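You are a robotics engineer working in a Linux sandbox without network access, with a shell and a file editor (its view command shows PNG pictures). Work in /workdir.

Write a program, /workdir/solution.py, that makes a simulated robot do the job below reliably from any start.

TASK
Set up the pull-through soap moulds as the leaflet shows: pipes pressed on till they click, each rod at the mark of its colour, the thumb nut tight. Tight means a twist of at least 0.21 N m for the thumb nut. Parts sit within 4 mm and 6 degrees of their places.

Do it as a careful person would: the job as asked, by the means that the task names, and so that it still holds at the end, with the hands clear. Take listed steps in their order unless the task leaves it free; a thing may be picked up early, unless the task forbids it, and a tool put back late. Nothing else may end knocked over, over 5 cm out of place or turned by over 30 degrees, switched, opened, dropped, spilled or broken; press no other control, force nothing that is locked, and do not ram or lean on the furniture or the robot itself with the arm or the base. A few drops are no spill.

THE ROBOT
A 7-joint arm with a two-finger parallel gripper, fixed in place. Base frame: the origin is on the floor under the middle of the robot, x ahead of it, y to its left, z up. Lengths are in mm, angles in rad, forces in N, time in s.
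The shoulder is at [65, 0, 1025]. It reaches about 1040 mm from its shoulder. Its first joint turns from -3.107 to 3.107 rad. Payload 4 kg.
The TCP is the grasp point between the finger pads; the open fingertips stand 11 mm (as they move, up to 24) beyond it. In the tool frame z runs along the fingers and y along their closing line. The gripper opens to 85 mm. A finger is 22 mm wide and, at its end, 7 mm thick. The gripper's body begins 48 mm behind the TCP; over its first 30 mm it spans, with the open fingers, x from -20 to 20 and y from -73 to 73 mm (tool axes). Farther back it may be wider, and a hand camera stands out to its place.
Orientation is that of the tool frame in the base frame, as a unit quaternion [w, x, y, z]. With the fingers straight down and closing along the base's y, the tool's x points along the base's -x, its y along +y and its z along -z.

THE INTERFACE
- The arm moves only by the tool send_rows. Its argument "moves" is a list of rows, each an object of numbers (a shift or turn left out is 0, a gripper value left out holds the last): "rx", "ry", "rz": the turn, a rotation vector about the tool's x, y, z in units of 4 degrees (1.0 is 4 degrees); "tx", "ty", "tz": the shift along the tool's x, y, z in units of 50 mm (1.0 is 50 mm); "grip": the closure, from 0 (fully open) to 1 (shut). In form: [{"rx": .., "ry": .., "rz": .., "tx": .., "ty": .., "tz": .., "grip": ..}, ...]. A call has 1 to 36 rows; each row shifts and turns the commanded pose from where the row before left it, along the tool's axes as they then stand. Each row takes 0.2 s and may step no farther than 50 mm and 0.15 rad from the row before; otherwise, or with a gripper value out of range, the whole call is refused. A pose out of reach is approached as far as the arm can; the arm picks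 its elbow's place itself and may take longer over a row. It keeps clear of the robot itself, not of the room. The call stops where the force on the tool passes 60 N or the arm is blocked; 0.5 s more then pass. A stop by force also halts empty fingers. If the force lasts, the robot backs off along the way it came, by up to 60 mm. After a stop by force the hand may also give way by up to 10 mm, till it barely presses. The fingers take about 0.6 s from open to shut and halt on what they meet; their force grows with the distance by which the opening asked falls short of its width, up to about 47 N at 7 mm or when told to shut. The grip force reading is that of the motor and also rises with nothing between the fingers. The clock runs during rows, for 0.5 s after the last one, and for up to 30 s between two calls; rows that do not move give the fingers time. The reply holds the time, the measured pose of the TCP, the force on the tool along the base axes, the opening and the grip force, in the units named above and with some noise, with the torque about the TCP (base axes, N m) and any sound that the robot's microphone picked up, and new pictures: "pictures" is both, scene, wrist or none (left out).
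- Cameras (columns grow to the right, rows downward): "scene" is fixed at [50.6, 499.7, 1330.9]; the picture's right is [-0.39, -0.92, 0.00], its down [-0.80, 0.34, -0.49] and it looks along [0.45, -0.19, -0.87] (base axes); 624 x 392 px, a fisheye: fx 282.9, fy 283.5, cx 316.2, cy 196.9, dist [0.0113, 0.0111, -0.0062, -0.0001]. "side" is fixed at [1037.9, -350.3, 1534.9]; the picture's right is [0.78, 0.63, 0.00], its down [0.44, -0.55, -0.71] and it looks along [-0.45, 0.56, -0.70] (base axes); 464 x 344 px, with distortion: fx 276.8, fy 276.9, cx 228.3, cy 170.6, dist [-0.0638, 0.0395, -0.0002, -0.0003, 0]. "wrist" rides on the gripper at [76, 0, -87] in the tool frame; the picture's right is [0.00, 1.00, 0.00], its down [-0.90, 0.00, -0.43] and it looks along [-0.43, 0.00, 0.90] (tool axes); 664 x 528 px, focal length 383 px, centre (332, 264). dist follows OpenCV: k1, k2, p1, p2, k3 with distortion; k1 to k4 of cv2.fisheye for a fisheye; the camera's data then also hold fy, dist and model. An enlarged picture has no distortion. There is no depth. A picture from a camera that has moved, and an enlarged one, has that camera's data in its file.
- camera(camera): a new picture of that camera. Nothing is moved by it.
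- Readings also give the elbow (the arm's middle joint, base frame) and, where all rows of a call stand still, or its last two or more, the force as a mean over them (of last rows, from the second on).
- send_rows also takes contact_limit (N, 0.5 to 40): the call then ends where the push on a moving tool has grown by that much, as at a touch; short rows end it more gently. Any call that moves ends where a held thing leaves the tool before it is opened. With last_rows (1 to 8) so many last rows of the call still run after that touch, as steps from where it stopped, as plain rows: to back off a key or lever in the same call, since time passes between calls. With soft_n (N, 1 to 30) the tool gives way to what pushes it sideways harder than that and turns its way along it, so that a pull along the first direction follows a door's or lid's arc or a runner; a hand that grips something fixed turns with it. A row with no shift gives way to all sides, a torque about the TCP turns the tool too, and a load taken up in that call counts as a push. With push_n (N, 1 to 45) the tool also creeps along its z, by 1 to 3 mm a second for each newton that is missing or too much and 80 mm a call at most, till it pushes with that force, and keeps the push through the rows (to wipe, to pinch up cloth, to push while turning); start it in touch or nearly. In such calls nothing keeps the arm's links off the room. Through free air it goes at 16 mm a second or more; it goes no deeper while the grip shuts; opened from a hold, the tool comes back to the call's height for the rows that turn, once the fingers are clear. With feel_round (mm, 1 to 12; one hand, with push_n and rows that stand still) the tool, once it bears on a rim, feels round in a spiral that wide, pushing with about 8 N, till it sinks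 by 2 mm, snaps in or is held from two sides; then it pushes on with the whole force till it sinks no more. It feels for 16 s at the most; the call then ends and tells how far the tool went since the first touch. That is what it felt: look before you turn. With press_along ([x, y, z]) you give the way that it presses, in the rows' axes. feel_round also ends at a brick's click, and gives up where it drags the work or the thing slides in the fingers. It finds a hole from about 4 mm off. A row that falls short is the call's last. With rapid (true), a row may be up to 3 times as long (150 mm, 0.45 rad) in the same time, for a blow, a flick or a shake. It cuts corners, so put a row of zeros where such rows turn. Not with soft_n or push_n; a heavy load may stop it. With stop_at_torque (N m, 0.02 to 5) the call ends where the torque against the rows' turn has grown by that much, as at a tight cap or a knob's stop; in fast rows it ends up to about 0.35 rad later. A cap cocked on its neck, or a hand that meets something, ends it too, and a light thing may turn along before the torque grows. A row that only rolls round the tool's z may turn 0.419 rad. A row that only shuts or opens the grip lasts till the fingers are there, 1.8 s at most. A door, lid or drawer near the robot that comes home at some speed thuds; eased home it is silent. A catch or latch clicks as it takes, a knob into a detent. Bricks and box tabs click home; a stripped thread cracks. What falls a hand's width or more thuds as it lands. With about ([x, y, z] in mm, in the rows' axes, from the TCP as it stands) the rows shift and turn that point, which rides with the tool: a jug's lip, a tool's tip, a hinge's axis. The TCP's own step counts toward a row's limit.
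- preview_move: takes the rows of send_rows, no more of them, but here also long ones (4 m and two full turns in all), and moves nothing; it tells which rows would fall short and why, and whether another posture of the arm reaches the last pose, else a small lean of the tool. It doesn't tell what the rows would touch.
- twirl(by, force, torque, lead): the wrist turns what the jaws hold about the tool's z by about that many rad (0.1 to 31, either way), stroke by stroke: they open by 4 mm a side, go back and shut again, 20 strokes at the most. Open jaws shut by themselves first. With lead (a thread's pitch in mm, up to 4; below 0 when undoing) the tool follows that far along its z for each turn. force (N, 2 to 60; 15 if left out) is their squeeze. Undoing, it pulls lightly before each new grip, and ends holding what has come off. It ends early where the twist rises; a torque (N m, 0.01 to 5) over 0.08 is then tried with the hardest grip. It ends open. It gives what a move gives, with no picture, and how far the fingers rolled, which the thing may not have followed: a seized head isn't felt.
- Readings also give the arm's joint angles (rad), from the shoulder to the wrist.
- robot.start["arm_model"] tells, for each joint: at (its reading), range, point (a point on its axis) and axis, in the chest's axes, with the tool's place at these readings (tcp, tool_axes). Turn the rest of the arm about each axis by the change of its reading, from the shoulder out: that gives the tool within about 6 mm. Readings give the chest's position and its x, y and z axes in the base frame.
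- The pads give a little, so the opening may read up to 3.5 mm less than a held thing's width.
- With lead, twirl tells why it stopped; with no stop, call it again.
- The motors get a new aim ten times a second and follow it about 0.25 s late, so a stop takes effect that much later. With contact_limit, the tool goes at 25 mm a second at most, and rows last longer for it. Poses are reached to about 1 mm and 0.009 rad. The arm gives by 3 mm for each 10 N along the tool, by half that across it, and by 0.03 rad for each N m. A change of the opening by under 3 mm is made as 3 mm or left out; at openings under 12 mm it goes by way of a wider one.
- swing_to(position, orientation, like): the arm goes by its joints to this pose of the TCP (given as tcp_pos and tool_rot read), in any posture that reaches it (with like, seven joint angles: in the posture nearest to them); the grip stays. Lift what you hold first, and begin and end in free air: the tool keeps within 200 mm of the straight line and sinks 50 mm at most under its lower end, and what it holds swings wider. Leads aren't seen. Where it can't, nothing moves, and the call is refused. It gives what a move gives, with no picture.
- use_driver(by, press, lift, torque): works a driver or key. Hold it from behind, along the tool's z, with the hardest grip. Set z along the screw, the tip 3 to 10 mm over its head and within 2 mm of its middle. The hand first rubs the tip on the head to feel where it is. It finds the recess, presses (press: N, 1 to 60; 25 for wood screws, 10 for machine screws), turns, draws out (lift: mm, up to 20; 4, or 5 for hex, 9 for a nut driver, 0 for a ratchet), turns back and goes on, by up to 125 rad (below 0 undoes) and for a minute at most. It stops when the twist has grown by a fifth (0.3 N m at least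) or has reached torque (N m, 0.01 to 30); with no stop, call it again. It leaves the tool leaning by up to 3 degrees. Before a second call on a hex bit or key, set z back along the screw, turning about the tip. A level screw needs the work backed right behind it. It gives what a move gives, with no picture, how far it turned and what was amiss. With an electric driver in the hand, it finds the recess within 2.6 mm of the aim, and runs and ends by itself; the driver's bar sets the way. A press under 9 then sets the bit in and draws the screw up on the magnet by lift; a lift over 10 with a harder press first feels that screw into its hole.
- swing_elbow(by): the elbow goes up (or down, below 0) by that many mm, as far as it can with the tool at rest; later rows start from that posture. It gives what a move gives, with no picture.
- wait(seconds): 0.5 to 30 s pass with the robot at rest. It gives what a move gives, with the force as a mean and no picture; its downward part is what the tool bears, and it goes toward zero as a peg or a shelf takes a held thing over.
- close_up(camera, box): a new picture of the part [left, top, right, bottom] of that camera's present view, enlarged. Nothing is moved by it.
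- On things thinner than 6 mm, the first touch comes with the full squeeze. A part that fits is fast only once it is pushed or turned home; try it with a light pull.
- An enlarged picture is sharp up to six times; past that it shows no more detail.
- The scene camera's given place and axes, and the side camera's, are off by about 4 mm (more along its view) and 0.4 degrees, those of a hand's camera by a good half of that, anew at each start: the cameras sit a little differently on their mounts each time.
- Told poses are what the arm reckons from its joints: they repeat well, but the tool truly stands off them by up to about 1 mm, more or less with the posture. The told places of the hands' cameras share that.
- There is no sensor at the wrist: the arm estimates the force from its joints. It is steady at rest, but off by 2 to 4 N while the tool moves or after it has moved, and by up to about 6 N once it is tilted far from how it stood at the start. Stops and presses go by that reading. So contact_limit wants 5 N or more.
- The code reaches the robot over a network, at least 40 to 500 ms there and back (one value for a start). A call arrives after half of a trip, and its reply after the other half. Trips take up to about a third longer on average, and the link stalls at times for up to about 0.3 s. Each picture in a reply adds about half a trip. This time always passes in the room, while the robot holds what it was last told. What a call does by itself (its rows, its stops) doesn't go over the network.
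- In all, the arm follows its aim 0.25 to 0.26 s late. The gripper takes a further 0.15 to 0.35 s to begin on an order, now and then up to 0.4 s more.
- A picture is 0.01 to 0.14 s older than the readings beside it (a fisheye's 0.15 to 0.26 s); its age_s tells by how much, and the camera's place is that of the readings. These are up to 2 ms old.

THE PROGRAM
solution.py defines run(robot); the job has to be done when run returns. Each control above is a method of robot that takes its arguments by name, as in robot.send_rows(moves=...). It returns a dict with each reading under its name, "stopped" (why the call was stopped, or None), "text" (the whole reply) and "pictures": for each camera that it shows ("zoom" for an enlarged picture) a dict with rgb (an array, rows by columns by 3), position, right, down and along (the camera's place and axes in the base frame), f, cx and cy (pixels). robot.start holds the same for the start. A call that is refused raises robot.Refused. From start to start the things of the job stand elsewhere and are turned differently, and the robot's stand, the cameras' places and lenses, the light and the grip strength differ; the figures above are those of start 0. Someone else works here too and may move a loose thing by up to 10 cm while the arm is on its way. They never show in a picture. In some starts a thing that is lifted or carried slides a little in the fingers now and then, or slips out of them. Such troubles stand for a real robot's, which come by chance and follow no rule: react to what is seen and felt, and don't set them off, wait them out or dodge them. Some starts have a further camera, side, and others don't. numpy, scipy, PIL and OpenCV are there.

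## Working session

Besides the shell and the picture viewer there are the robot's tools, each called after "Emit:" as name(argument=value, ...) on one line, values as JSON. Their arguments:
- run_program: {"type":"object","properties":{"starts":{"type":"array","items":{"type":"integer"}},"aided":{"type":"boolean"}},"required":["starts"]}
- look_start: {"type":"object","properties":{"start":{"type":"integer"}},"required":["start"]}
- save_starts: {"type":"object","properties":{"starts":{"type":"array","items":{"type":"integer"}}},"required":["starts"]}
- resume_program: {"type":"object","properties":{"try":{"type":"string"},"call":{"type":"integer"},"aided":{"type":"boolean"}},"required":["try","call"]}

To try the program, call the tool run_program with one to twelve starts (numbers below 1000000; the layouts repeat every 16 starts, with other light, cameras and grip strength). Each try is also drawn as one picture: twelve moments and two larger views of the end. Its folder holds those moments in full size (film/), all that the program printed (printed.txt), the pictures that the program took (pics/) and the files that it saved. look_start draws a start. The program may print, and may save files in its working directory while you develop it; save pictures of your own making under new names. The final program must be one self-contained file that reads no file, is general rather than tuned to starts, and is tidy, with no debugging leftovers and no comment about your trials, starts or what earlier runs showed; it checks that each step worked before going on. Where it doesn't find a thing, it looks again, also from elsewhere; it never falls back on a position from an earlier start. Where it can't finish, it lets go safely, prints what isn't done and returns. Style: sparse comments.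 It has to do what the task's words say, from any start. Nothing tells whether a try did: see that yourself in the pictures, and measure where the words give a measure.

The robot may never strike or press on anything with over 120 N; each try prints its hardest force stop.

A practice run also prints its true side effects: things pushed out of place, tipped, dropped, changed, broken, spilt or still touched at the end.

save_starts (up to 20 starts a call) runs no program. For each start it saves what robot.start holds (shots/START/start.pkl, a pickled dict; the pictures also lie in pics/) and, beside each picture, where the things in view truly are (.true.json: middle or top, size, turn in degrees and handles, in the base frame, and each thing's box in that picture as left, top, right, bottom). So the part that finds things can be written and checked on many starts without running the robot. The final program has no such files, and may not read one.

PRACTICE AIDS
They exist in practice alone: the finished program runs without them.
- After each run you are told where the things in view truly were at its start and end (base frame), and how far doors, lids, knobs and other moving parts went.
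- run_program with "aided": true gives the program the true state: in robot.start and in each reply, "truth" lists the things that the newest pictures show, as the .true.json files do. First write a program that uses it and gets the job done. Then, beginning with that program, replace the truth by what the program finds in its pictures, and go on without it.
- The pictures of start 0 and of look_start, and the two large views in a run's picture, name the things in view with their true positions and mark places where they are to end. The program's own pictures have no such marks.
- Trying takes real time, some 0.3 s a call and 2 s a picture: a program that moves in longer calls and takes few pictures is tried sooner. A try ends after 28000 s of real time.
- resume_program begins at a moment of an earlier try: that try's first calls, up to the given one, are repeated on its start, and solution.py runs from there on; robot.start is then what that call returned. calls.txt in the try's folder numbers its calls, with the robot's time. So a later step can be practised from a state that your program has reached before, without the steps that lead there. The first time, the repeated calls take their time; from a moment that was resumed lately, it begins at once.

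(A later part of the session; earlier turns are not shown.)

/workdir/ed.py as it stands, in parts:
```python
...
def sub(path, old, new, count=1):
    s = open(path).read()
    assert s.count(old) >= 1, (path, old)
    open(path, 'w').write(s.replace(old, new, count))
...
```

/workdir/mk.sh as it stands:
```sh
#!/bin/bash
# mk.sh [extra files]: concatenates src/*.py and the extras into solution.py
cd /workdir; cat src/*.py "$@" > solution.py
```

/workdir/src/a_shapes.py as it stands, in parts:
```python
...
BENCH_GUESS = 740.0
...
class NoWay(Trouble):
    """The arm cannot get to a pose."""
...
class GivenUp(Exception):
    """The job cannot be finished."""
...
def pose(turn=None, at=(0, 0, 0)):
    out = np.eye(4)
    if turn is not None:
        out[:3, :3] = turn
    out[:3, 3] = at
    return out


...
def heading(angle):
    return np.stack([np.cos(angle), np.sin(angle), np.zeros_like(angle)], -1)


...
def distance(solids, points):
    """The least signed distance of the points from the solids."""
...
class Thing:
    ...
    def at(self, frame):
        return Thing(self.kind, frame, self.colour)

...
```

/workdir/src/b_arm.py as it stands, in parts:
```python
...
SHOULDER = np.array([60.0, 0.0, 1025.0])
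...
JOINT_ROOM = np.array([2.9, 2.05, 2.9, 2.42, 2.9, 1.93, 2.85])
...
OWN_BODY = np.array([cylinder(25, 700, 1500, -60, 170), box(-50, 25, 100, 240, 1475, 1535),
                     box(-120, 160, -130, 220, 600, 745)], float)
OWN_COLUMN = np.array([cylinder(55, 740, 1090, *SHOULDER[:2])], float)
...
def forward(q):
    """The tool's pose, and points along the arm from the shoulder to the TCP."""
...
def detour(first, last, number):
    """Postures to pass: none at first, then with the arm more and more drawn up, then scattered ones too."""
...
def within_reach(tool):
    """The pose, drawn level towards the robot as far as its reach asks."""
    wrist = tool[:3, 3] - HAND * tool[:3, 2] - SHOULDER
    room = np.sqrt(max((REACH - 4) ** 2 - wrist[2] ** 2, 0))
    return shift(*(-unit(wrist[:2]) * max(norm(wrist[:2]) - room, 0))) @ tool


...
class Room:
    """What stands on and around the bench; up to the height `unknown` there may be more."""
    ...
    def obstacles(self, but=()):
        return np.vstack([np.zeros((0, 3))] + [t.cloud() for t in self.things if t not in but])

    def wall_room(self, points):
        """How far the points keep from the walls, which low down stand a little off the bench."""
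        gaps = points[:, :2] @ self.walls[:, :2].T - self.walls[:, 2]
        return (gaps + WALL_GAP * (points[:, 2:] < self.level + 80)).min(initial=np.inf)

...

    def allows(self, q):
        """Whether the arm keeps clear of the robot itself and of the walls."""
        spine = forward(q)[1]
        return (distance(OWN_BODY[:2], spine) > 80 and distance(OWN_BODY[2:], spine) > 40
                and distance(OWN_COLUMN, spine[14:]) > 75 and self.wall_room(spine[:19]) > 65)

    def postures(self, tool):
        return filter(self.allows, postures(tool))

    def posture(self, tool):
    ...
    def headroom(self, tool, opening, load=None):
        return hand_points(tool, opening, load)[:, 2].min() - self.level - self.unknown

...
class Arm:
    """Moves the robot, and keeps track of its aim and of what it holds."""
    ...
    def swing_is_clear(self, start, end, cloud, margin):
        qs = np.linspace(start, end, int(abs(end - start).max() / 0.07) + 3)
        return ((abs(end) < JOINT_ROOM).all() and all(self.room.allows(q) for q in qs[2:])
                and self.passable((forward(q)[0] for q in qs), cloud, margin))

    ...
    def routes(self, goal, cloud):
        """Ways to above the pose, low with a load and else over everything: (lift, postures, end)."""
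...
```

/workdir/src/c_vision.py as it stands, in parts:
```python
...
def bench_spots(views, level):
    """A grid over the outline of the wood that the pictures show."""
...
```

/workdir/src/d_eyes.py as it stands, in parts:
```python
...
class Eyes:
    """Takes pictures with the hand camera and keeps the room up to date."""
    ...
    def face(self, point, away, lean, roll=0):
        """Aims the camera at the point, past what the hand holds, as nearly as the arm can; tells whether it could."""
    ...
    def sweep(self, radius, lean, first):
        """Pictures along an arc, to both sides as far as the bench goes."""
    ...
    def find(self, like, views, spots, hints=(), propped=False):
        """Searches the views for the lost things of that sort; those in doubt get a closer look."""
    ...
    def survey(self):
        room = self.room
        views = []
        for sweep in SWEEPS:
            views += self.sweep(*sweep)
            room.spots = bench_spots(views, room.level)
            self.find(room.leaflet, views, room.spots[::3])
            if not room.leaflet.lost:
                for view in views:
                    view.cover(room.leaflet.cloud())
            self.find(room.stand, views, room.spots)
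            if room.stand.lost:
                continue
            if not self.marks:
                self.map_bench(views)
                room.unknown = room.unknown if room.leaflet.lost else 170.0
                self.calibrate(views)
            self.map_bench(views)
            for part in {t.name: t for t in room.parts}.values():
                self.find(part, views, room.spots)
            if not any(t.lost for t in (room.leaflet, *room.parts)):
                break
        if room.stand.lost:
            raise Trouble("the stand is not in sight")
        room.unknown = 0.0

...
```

View /workdir/runs/035_start139/film.png

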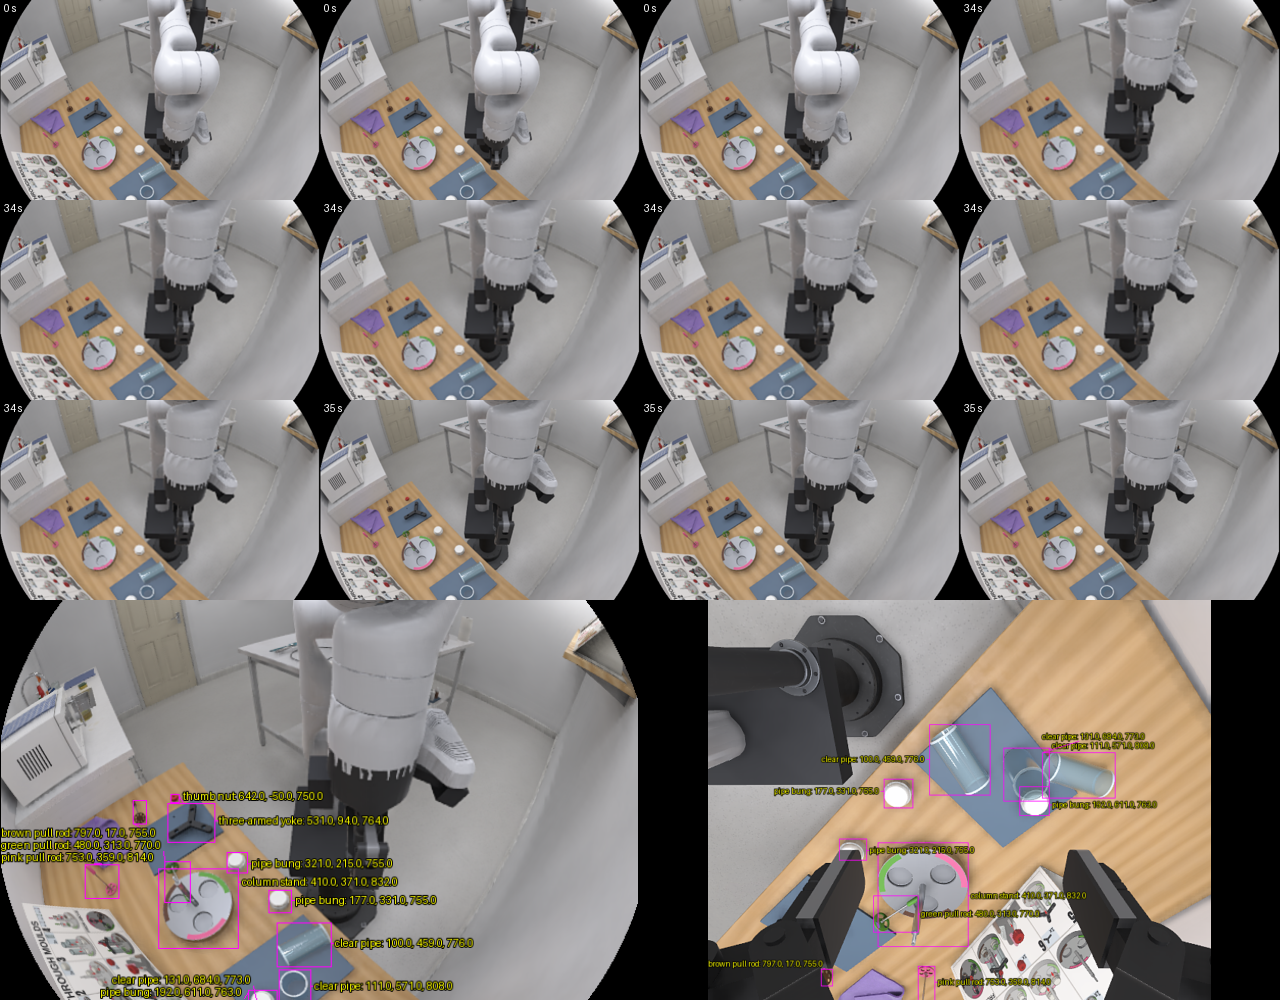

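```bash
cd /workdir && cp -r src src_old8 && cat ed.py && cat > e6.py <<'E'
from ed import *
sub(B, '''    def allows(self, q):
        """Whether the arm keeps clear of the robot itself and of the walls."""
        spine = forward(q)[1]
        return (distance(OWN_BODY[:2], spine) > 80 and distance(OWN_BODY[2:], spine) > 40
                and distance(OWN_COLUMN, spine[14:]) > 75 and self.wall_room(spine[:19]) > 65)

    def postures(self, tool):
        return filter(self.allows, postures(tool))
''', '''    def leeway(self, q):
        """The room that the arm has to spare towards the robot's own parts and the walls."""
        spine = forward(q)[1]
        return np.array([distance(OWN_BODY[:2], spine) - 80, distance(OWN_BODY[2:], spine) - 40,
                         distance(OWN_COLUMN, spine[14:]) - 75, self.wall_room(spine[:19]) - 65])

    def postures(self, tool):
        return (q for q in postures(tool) if self.leeway(q).min() > 0)
''')
sub(B, '''        qs = np.linspace(start, end, int(abs(end - start).max() / 0.07) + 3)
        return ((abs(end) < JOINT_ROOM).all() and all(self.room.allows(q) for q in qs[2:])
''', '''        """An arm that is too near something already may swing if that brings it no nearer."""
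        qs = np.linspace(start, end, int(abs(end - start).max() / 0.07) + 3)
        least = np.minimum(self.room.leeway(start), 0)
        return ((abs(end) < JOINT_ROOM).all() and all((self.room.leeway(q) > least).all() for q in qs[2:])
''')
sub(D, '''            views += self.sweep(*sweep)
            room.spots = bench_spots(views, room.level)
            self.find(room.leaflet''', '''            views += self.sweep(*sweep)
            if not views:
                continue
            room.spots = bench_spots(views, room.level)
            self.find(room.leaflet''')
E
python3 e6.py; grep -n "allows" src/*.py; sed -n 140,403p src/c_vision.py
```

```text
A, B, C, D, E, F = ['/workdir/src/' + n for n in ('a_shapes.py', 'b_arm.py', 'c_vision.py', 'd_eyes.py', 'e_plan.py', 'f_job.py')]
def sub(path, old, new, count=1):
    s = open(path).read()
    assert s.count(old) >= 1, (path, old)
    open(path, 'w').write(s.replace(old, new, count))
def between(path, start, end, new):
    s = open(path).read()
    a = s.index(start); b = s.index(end, a) if end else len(s)
    open(path, 'w').write(s[:a] + new + s[b:])
        self.size = np.array(self.rgb.shape[1::-1])
        dx, dy = (cv2.Sobel(self.rgb, -1, *order, scale=1 / 8) for order in ((1, 0), (0, 1)))
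        xx, yy, xy = (dx * dx).sum(2), (dy * dy).sum(2), (dx * dy).sum(2)
        self.grain = np.sqrt(np.median(xx + yy)) + 0.1
        field = np.dstack([xx - yy, 2 * xy]) / (xx + yy + (3 * self.grain) ** 2)[..., None]
        self.edges = cv2.GaussianBlur(field, (0, 0), 1.6 * self.focal / 383)
        self.labels = self.sort_hues()
        for corners in hand_corners(opening)[:8]:
            self.cover(apply(tool, corners))

    def sort_hues(self):
        log = np.log(cv2.GaussianBlur(self.rgb, (0, 0), 0.7) + 4)
        hue = np.dstack([log[..., 0] - log[..., 1], log[..., 1] - log[..., 2], log.mean(2)])
        woody = (abs(hue - (0.27, 0.5, 5.0)) < (0.17, 0.3, 1.0)).all(2)
        if woody.mean() > 0.1 or not self.lens.woods:
            self.lens.woods.append(np.median(hue[woody], 0) if woody.any() else np.array([0.25, 0.37, 4.8]))
        hue -= np.r_[np.median(self.lens.woods, 0)[:2], self.lens.woods[-1][2]].astype(np.float32)
        table = np.array([row[1:] for row in HUES], np.float32)
        return np.argmin([(((hue - row[:3]) / row[3:]) ** 2).sum(2) for row in table], 0).astype(np.uint8)

    @property
    def camera(self):
        return self.told @ self.lens.error

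    def project(self, points):
        """Pixels, and the points in the camera's frame."""
        local = apply(inv(self.camera), points)
        return local[..., :2] / np.maximum(local[..., 2:], 1) * self.focal + self.centre, local

    def cover(self, points):
        pixels, local = self.project(points)
        if (local[:, 2] > 15).sum() > 2:
            cv2.fillConvexPoly(self.labels, cv2.convexHull(pixels[local[:, 2] > 15].astype(np.int32)), UNSEEN)

    def cells(self, points):
        """Row, column and hue under each point."""
        pixels = np.rint(self.project(points)[0]).astype(int)
        inside = np.clip(pixels, 0, self.size - 1)
        row, column = inside[..., 1], inside[..., 0]
        return row, column, np.where((pixels == inside).all(-1), self.labels[row, column], UNSEEN)

    def normals(self, points, directions):
        along = unit(self.project(points + directions)[0] - self.project(points)[0])
        return along[:, ::-1] * (1, -1)

    def unhidden(self, points, thing, others):
        """Which points of the thing lie in the picture with nothing before them."""
        pixels, local = self.project(points)
        keep = ((pixels > 3) & (pixels < self.size - 4)).all(1) & (local[:, 2] > 15)
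        way = np.linspace(self.camera[:3, 3], thing.middle, 12)
        screens = [(opaque(t.kind), t.frame) for t in others if t is not thing
                   and norm(way - t.middle, axis=1).min() < SPANS[t.kind] + SPANS[thing.kind] + 10]
        for solids, frame in [(hand_solids(self.opening)[:9], self.tool), *screens]:
            into = inv(frame)
            keep[keep] = ~shadowed(solids, apply(into, points[keep]), apply(into, self.camera[:3, 3]))
        return keep

    def visible(self, thing, others, unlike=None):
        """The thing's edges that show, but for those that look like edges of another; a rod's show through its pipe."""
        if thing.kind == "rod":
            others = [t for t in others if t.kind != "pipe" or norm((t.middle - thing.middle)[:2]) > 20]
        points, directions = outline(thing.kind, thing.frame, self.camera[:3, 3])
        keep = self.unhidden(points, thing, others)
        if unlike:
            rims, along = outline(unlike.kind, unlike.frame, self.camera[:3, 3])
            rims = self.project(np.vstack([rims + k * along for k in range(-4, 5)]))[0]
            pixels, local = self.project(points)
            keep &= norm(pixels[:, None] - rims, axis=2).min(1) * local[:, 2] / self.focal > 1.6
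        return points[keep], directions[keep]

    def measure(self, points, directions, reach):
        """Per point: how far the nearest clear edge is off (mm), its strength, and the edge's normal."""
        pixels, local = self.project(points)
        normals, scale = self.normals(points, directions), self.focal / local[:, 2:]
        width = np.maximum(reach * scale, 1.5)
        steps = np.arange(-int(2 * width.max()) - 4, int(2 * width.max()) + 5) / 2
        grid = (pixels[:, None] + steps[:, None] * normals[:, None]).astype(np.float32)
        slide = normals[:, None, ::-1].astype(np.float32) * np.float32((1, -1))
        profile = sum(cv2.remap(self.rgb, grid + k * slide, None, cv2.INTER_CUBIC,
                                borderMode=cv2.BORDER_REPLICATE) for k in (-1.2, 0, 1.2)) / 3
        slope = norm(profile[:, 2:] - profile[:, :-2], axis=2) / self.grain
        before, here, after = slope[:, :-2], slope[:, 1:-1], slope[:, 2:]
        steps = steps[2:-2]
        merit = np.sqrt(here) * np.exp(-(steps / width) ** 2)
        merit *= (here >= before) & (here > after) & (abs(steps) <= width)
        pick = np.arange(len(points)), merit.argmax(1)
        bend = np.minimum(before[pick] - 2 * here[pick] + after[pick], -1e-6)
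        offset = steps[pick[1]] + np.clip((before[pick] - after[pick]) / bend / 4, -0.25, 0.25)
        strength = (merit[pick] > 0) * here[pick] ** 2 / (here[pick] ** 2 + 6)
        across = np.c_[normals, -(normals * local[:, :2]).sum(1) / local[:, 2]]
        return offset / scale[:, 0], strength, across, local


# ---------------------------------------------------------------- fitting and finding

FREE = (30, 30, 6, 8, 8, 30)
FLAT = (30, 30, 3, 0.02, 0.02, 30)
SLIDING = (30, 30, 0.02, 0.02, 0.02, 30)


def refine(thing, views, others=(), slack=FREE, about=None, reaches=(5, 4, 3, 2, 1.5, 1, 1), lens=None, unlike=None):
    """Fits the thing's edges to the pictures and scores the fit.

    slack: how far it may shift (mm) and turn (degrees) in the frame `about`.
    With a lens, the camera's error of place is fitted too.
    """
    about = shift(*thing.middle) if about is None else about
    spread = np.r_[slack, [3, 3, 4, 0.3, 0.3, 0.3] if lens else []]
    spread = spread * np.resize([1, 1, 1, *np.radians([1, 1, 1])], len(spread))
    moved = np.zeros(len(spread))
    for reach in reaches:
        matrix, pull = np.diag(spread ** -2.0), -moved / spread ** 2
        support = count = 0
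        for view in views:
            points, directions = view.visible(thing, others, unlike)
            if len(points) < 6:
                continue
            offset, strength, across, local = view.measure(points, directions, reach)
            normal = across @ (about[:3, :3].T @ view.camera[:3, :3]).T
            rows = np.c_[normal, np.cross(apply(inv(about), points), normal), -across, -np.cross(local, across)]
            rows = rows[:, :len(spread)]
            noise = np.hypot(0.3, 0.5 * local[:, 2] / view.focal)
            weight = strength / (1 + (offset / np.maximum(noise, reach / 3)) ** 2) / noise ** 2 / 4
            matrix += rows.T * weight @ rows
            pull += rows.T * weight @ offset
            support += (strength / (1 + (offset / noise / 1.5) ** 4)).sum()
            count += len(points)
        step = np.linalg.solve(matrix, pull)
        moved += step
        thing.frame = about @ pose(turn_of(step[3:6]), step[:3]) @ inv(about) @ thing.frame
        if lens:
            lens.error = lens.error @ pose(turn_of(step[9:]), step[6:9])
    thing.score = support / (count + 10)
    return support, count


def fit(thing, views, others=(), slack=FREE, about=None):
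    """Refines from several beginnings, since a rim's two edges are easily mixed up."""
    others = [t for t in others if t is not thing]
    support, count = refine(thing, views, others, slack, about)
    ways = [] if slack is SLIDING else [thing.frame[:3, 2], unit(views[-1].camera[:3, 3] - thing.middle)]
    if about is None and thing.score < 0.62:
        ways += [(1.5, 0, 0), (0, 1.5, 0)]
    for way in np.array(ways):
        for trial in [thing.at(shift(*(jog * way)) @ thing.frame) for jog in (-4, 4)]:
            result = refine(trial, views, others, slack, about, (2, 1.5, 1, 1) if norm(way) < 1.1 else (4, 3, 2, 1, 1))
            if result[0] > 1.03 * support:
                (support, count), thing.frame, thing.score = result, trial.frame, trial.score
    return count


def hue_share(views, points, hues):
    """The share of the sightings of the points (last axis but one) that show these hues."""
    wanted = np.array([row[0] in hues for row in HUES] + [False])
    hits = seen = 0
    for view in views:
        labels = view.cells(points)[2]
        hits, seen = hits + wanted[labels].sum(-1), seen + (labels != UNSEEN).sum(-1)
    return hits / (seen + 0.01)


def hue_match(thing, views, others):
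    """How well the colours agree, as far as they show; a pipe seen end on shows none."""
    views = [v for v in views
             if thing.kind != "pipe" or abs(unit(thing.middle - v.camera[:3, 3]) @ thing.frame[:3, 2]) < 0.88]
    shares = []
    for points, hues in paint(thing.kind, thing.colour):
        points = apply(thing.frame, points)
        labels = [label for v in views for label in v.cells(points[v.unhidden(points, thing, others)])[2]
                  if label != UNSEEN]
        if labels:
            shares.append(np.mean([HUES[label][0] in hues for label in labels]))
    return np.mean(shares) if shares else 0.85


def merit_of(thing, views, others):
    """The score of a fitted thing with its colours weighed in; an empty socket's edges don't make a bung."""
    trial = thing.at(thing.frame)
    trial.score = thing.score
    for stand in others:
        if (thing.kind, stand.kind) == ("bung", "stand") and norm(thing.middle - stand.middle) < 90:
            refine(trial, views, others, reaches=(1,), unlike=stand)
    return trial.score * hue_match(thing, views, others)


def edge_match(kind, frame, shifts, views):
    total = count = 0
    for view in views:
        if (view.cells(frame[:3, 3] + shifts[0] + UP * np.array([[0], [60]]))[2] == UNSEEN).all():
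            continue
        points, directions = (a[::3] for a in outline(kind, frame, view.camera[:3, 3] - shifts[0]))
        x, y = view.normals(points + shifts[0], directions).T
        row, column, labels = view.cells(points + shifts[:, None])
        fits = (view.edges[row, column] * np.c_[x * x - y * y, 2 * x * y]).sum(-1)
        total, count = total + (fits * (labels != UNSEEN)).sum(1), count + (labels != UNSEEN).sum(1)
    return total / (count + 15) + np.zeros(len(shifts))


def propped_rests(kind, anchor):
    """The ways a thing may rest with one end on the bench and the other against something."""
    for lean in LEANS.get(kind, ()):
        points = apply(spin("x", np.radians(lean)), SKINS[kind] - anchor)
        yield lean, 3 - points[:, 2].min(), 600 / abs(points[:, 1]).max(), 360


def resting_guesses(kind, colour, views, spots, count, propped):
    """Rough frames of such a thing at rest over some of the spots, for each way of resting the best few."""
    groups = paint(kind, colour)
    (anchor, *_), hues = groups[0]
    for lean, height, step, period in propped_rests(kind, anchor) if propped else RESTS[kind]:
        places = spots + UP * height
        places = places[hue_share(views, places[:, None], hues) > 0.4]
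        guesses = []
        for turn in np.radians(np.arange(0, period, step)):
            frame = spin("z", turn) @ spin("x", np.radians(lean)) @ shift(*-anchor)
            left, match = places, np.ones(len(places))
            for points, hues_there in groups:
                match = match * hue_share(views, apply(frame, points) + left[:, None], hues_there) ** (1 / len(groups))
                good = match > (0.4 if kind == "pipe" else 0.6)
                left, match = left[good], match[good]
            tiles = np.floor(left / (64, 64, 16)) @ (1, 1e3, 1e6)
            for tile in np.unique(tiles):
                here = left[tiles == tile]
                scores = edge_match(kind, frame, here, views) * match[tiles == tile]
                guesses.append((scores.max(), shift(*here[scores.argmax()]) @ frame))
        yield from (frame for _, frame in sorted(guesses, key=lambda g: -g[0])[:count])


def search(kind, colour, views, spots, others, wanted=1, hints=(), propped=False):
    """The best matches for such a thing, at rest over the spots or near the hinted frames."""
    slack = FLAT if kind in ("stand", "leaflet") else FREE
    guesses = [(frame, [t for t in others if t.kind == kind]) for frame in hints]
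    tries = 2 if propped else 4 * wanted + 2
    guesses += [(frame, others) for frame in resting_guesses(kind, colour, views, spots, tries, propped)]
    matches = []
    for frame, rivals in guesses:
        thing = Thing(kind, frame, colour)
        count = refine(thing, views, others, slack)[1]
        if thing.score > 0.3:
            count = fit(thing, views, others, slack)
        thing.score = merit_of(thing, views, others)
        matches.append((thing.score ** 2 * count, thing, rivals))
    chosen = []
    for _, thing, rivals in sorted(matches, key=lambda m: -m[0]):
        if len(chosen) < wanted and not any(overlap(thing, t) for t in [*rivals, *chosen]):
            chosen.append(thing)
    return chosen


def overlap(a, b):
    core = a.middle + 0.7 * (a.cloud() - a.middle)
    return distance(opaque(b.kind), apply(inv(b.frame), core)) < -1.5


def bench_spots(views, level):
    """A grid over the outline of the wood that the pictures show."""
    grid = np.mgrid[-400:1150:4, -1100:1100:4].transpose(1, 2, 0)
    spots = np.dstack([grid, np.full(grid.shape[:2], level)])
    wood = hue_share(views, spots[:, :, None], ("wood",)) > 0.3
    wood = cv2.morphologyEx(wood.astype(np.uint8), cv2.MORPH_OPEN, np.ones((7, 7)))
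    if not wood.any():
        raise Trouble("the bench is not in sight")
    cv2.fillConvexPoly(wood, cv2.convexHull(cv2.findNonZero(wood)), 1)
    return spots[wood > 0]
```

```bash
cd /workdir && cat > x2.py <<'E'
from st import *
import time
rng=np.random.default_rng(1)
foot=np.r_[SHOULDER[:2],BENCH_GUESS]
class R:
    Refused=RuntimeError
def trial(at, sw):
    r = Room(); a = Arm.__new__(Arm); a.room = r; a.held=None; a.in_hand=None; a.opening=85.2
    a.aim=within_reach(pose(Rotation.from_quat([0,1,0,0]).as_matrix(),[at[0],at[1],1130]))
    global JOINT_ROOM
    keep=JOINT_ROOM; JOINT_ROOM=keep+0.2
    qs=list(postures(a.aim)); JOINT_ROOM=keep
    if not qs: return 'noik'
    a.joints=qs[min(sw,len(qs)-1)]
    e=Eyes.__new__(Eyes); e.arm,e.room=a,r
    e.mount=pose(np.c_[[0,1,0],[-0.9,0,-0.43],[-0.43,0,0.9]],[76,0,-87])
    log=[]
    def hover(goal):
        rt=next(a.routes(goal,r.obstacles()),None)
        if rt is None:
            log.append('x')
            if len(log)>2: raise GivenUp()
            raise NoWay()
        log.append((len(rt[1]), round(float(norm(rt[0]-a.aim)))))
    a.hover=hover; a.go=lambda g:None
    t=time.time()
    try: ok=e.face(foot+500*heading(np.radians(20)),490,26)
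    except GivenUp: ok=False
    return ok,log,a.joints,r.leeway(a.joints).round(),round(time.time()-t,1)
print(trial((13.6,459.5),0))
bad=0
for k in range(150):
    rad=rng.uniform(360,560); b=np.radians(rng.uniform(-110,115) if k%2 else rng.uniform(75,115))
    sw=rng.integers(0,5)
    res=trial(rad*heading(b)[:2],sw)
    if res=='noik' or not res[0] or res[4]>1.0 or len(res[1])>1: print(round(rad),round(np.degrees(b)),sw,res); bad+=1
print(bad)
E
python3 x2.py
```

```text
(True, [(2, 0)], array([ 1.67,  0.36, -0.  ,  1.15, -0.  ,  1.64,  1.47]), array([-28., 240., 334.,  inf]), 0.0)
477 109 3 (False, ['x', 'x', 'x'], array([ 2.33,  0.51,  0.65,  0.99, -0.31,  1.72,  1.35]), array([-74., 240., 371.,  inf]), 1.0)
433 -9 3 (False, ['x', 'x', 'x'], array([-2.34, -0.5 , -1.51,  1.44, -0.51,  1.72, -2.38]), array([100., 240., 246.,  inf]), 2.7)
387 4 1 (False, ['x', 'x', 'x'], array([-1.81, -0.36, -1.41,  1.56, -0.36,  1.64, -2.75]), array([ 10., 240., 200.,  inf]), 1.0)
421 115 1 (False, ['x', 'x', 'x'], array([ 2.41,  0.35,  0.44,  1.19, -0.15,  1.63,  1.14]), array([-77., 240., 321.,  inf]), 1.0)
361 -28 4 (False, ['x', 'x', 'x'], array([-2.35, -0.36, -1.29,  1.6 , -0.34,  1.64, -2.09]), array([ 70., 240., 182.,  inf]), 2.3)
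5
```

```bash
cd /workdir && cat > x3.py <<'E'
from st import *
r = Room(); a = Arm.__new__(Arm); a.room = r; a.held=None; a.in_hand=None; a.opening=85.2
for j in ([-2.34, -0.5 , -1.51,  1.44, -0.51,  1.72, -2.38],[-1.81, -0.36, -1.41,  1.56, -0.36,  1.64, -2.75]):
    first=np.array(j); last=np.array([0.35,0.1,0,1.6,0,1.0,0])
    print(forward(first)[0][:3,3], forward(last)[0][:3,3])
    for n in (0,1,2,3,4):
      for s,e in itertools.pairwise(detour(first,last,n)):
        print(n,[(int(r.leeway(q).min()), int(r.headroom(forward(q)[0], a.opening))) for q in np.linspace(s, e, 9)])
E
python3 x3.py
```

```text
[ 425.82  -66.9  1129.85] [ 516.5   166.64 1123.39]
0 [(99, 98), (46, 127), (-6, 149), (-34, 162), (-31, 164), (-4, 154), (19, 135), (33, 112), (37, 88)]
1 [(99, 98), (97, 107), (90, 115), (80, 124), (69, 132), (58, 140), (48, 148), (38, 155), (29, 163)]
1 [(29, 163), (-11, 176), (-33, 183), (-35, 185), (-16, 181), (5, 169), (22, 154), (32, 139), (34, 125)]
1 [(34, 125), (35, 120), (35, 115), (35, 111), (36, 106), (36, 102), (36, 97), (37, 92), (37, 88)]
2 [(99, 98), (88, 117), (63, 136), (41, 153), (19, 170), (1, 185), (-13, 198), (-25, 209), (-33, 218)]
2 [(-33, 218), (-37, 217), (-29, 210), (-12, 203), (3, 195), (16, 186), (25, 178), (31, 174), (32, 173)]
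2 [(32, 173), (32, 162), (33, 151), (33, 140), (34, 130), (35, 119), (36, 109), (36, 98), (37, 88)]
3 [(99, 98), (58, 140), (11, 177), (-22, 206), (-37, 225), (-29, 234), (-7, 234), (14, 227), (29, 213)]
3 [(29, 213), (29, 220), (29, 210), (29, 205), (29, 208), (29, 216), (29, 231), (29, 256), (29, 287)]
3 [(29, 287), (29, 261), (30, 235), (30, 209), (31, 183), (32, 159), (34, 134), (35, 111), (37, 88)]
4 [(99, 98), (38, 143), (-15, 175), (-32, 190), (1, 187), (40, 167), (70, 133), (90, 92), (101, 51)]
4 [(101, 51), (91, 53), (82, 55), (73, 59), (64, 63), (56, 68), (49, 73), (42, 80), (37, 88)]
[ 385.35   27.39 1130.23] [ 516.5   166.64 1123.39]
0 [(9, 98), (-22, 116), (-37, 128), (-30, 132), (-8, 131), (11, 123), (26, 111), (35, 99), (37, 88)]
1 [(9, 98), (3, 104), (-2, 111), (-8, 117), (-14, 122), (-18, 128), (-23, 134), (-26, 139), (-29, 144)]
1 [(-29, 144), (-38, 155), (-31, 156), (-14, 154), (3, 150), (17, 142), (27, 134), (33, 128), (34, 125)]
1 [(34, 125), (35, 120), (35, 115), (35, 111), (36, 106), (36, 102), (36, 97), (37, 92), (37, 88)]
2 [(9, 98), (-4, 112), (-16, 125), (-25, 138), (-32, 149), (-36, 159), (-38, 169), (-35, 177), (-30, 184)]
2 [(-30, 184), (-18, 190), (-5, 183), (6, 176), (16, 171), (23, 166), (28, 164), (31, 166), (32, 173)]
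2 [(32, 173), (32, 162), (33, 151), (33, 140), (34, 130), (35, 119), (36, 109), (36, 98), (37, 88)]
3 [(9, 98), (-18, 128), (-34, 154), (-36, 174), (-24, 189), (-5, 199), (10, 203), (22, 203), (29, 199)]
3 [(29, 199), (29, 210), (29, 207), (29, 204), (29, 209), (29, 218), (29, 233), (29, 257), (29, 287)]
3 [(29, 287), (29, 261), (30, 235), (30, 209), (31, 183), (32, 159), (34, 134), (35, 111), (37, 88)]
4 [(9, 98), (-25, 131), (-33, 151), (-4, 159), (28, 154), (56, 137), (77, 111), (92, 81), (101, 51)]
4 [(101, 51), (91, 53), (82, 55), (73, 58), (64, 62), (56, 67), (49, 73), (42, 80), (37, 88)]
```

```bash
cd /workdir && sh mk.sh && awk 'length>120' solution.py; wc -l solution.py; python3 - <<'E'
import ast,re,collections
s=open('/workdir/solution.py').read(); t=ast.parse(s)
words=collections.Counter(re.findall(r'[A-Za-z_]\w*',s))
names=set()
for n in ast.walk(t):
    if isinstance(n,(ast.FunctionDef,ast.ClassDef)): names.add(n.name)
    if isinstance(n,ast.Name) and isinstance(n.ctx,ast.Store): names.add(n.id)
    if isinstance(n,ast.Attribute) and isinstance(n.ctx,ast.Store): names.add(n.attr)
print([n for n in names if words[n]<2])
print(re.findall(r'open\(|pickle|truth',s))
E
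```

```text
1875 solution.py
['run']
[]
```

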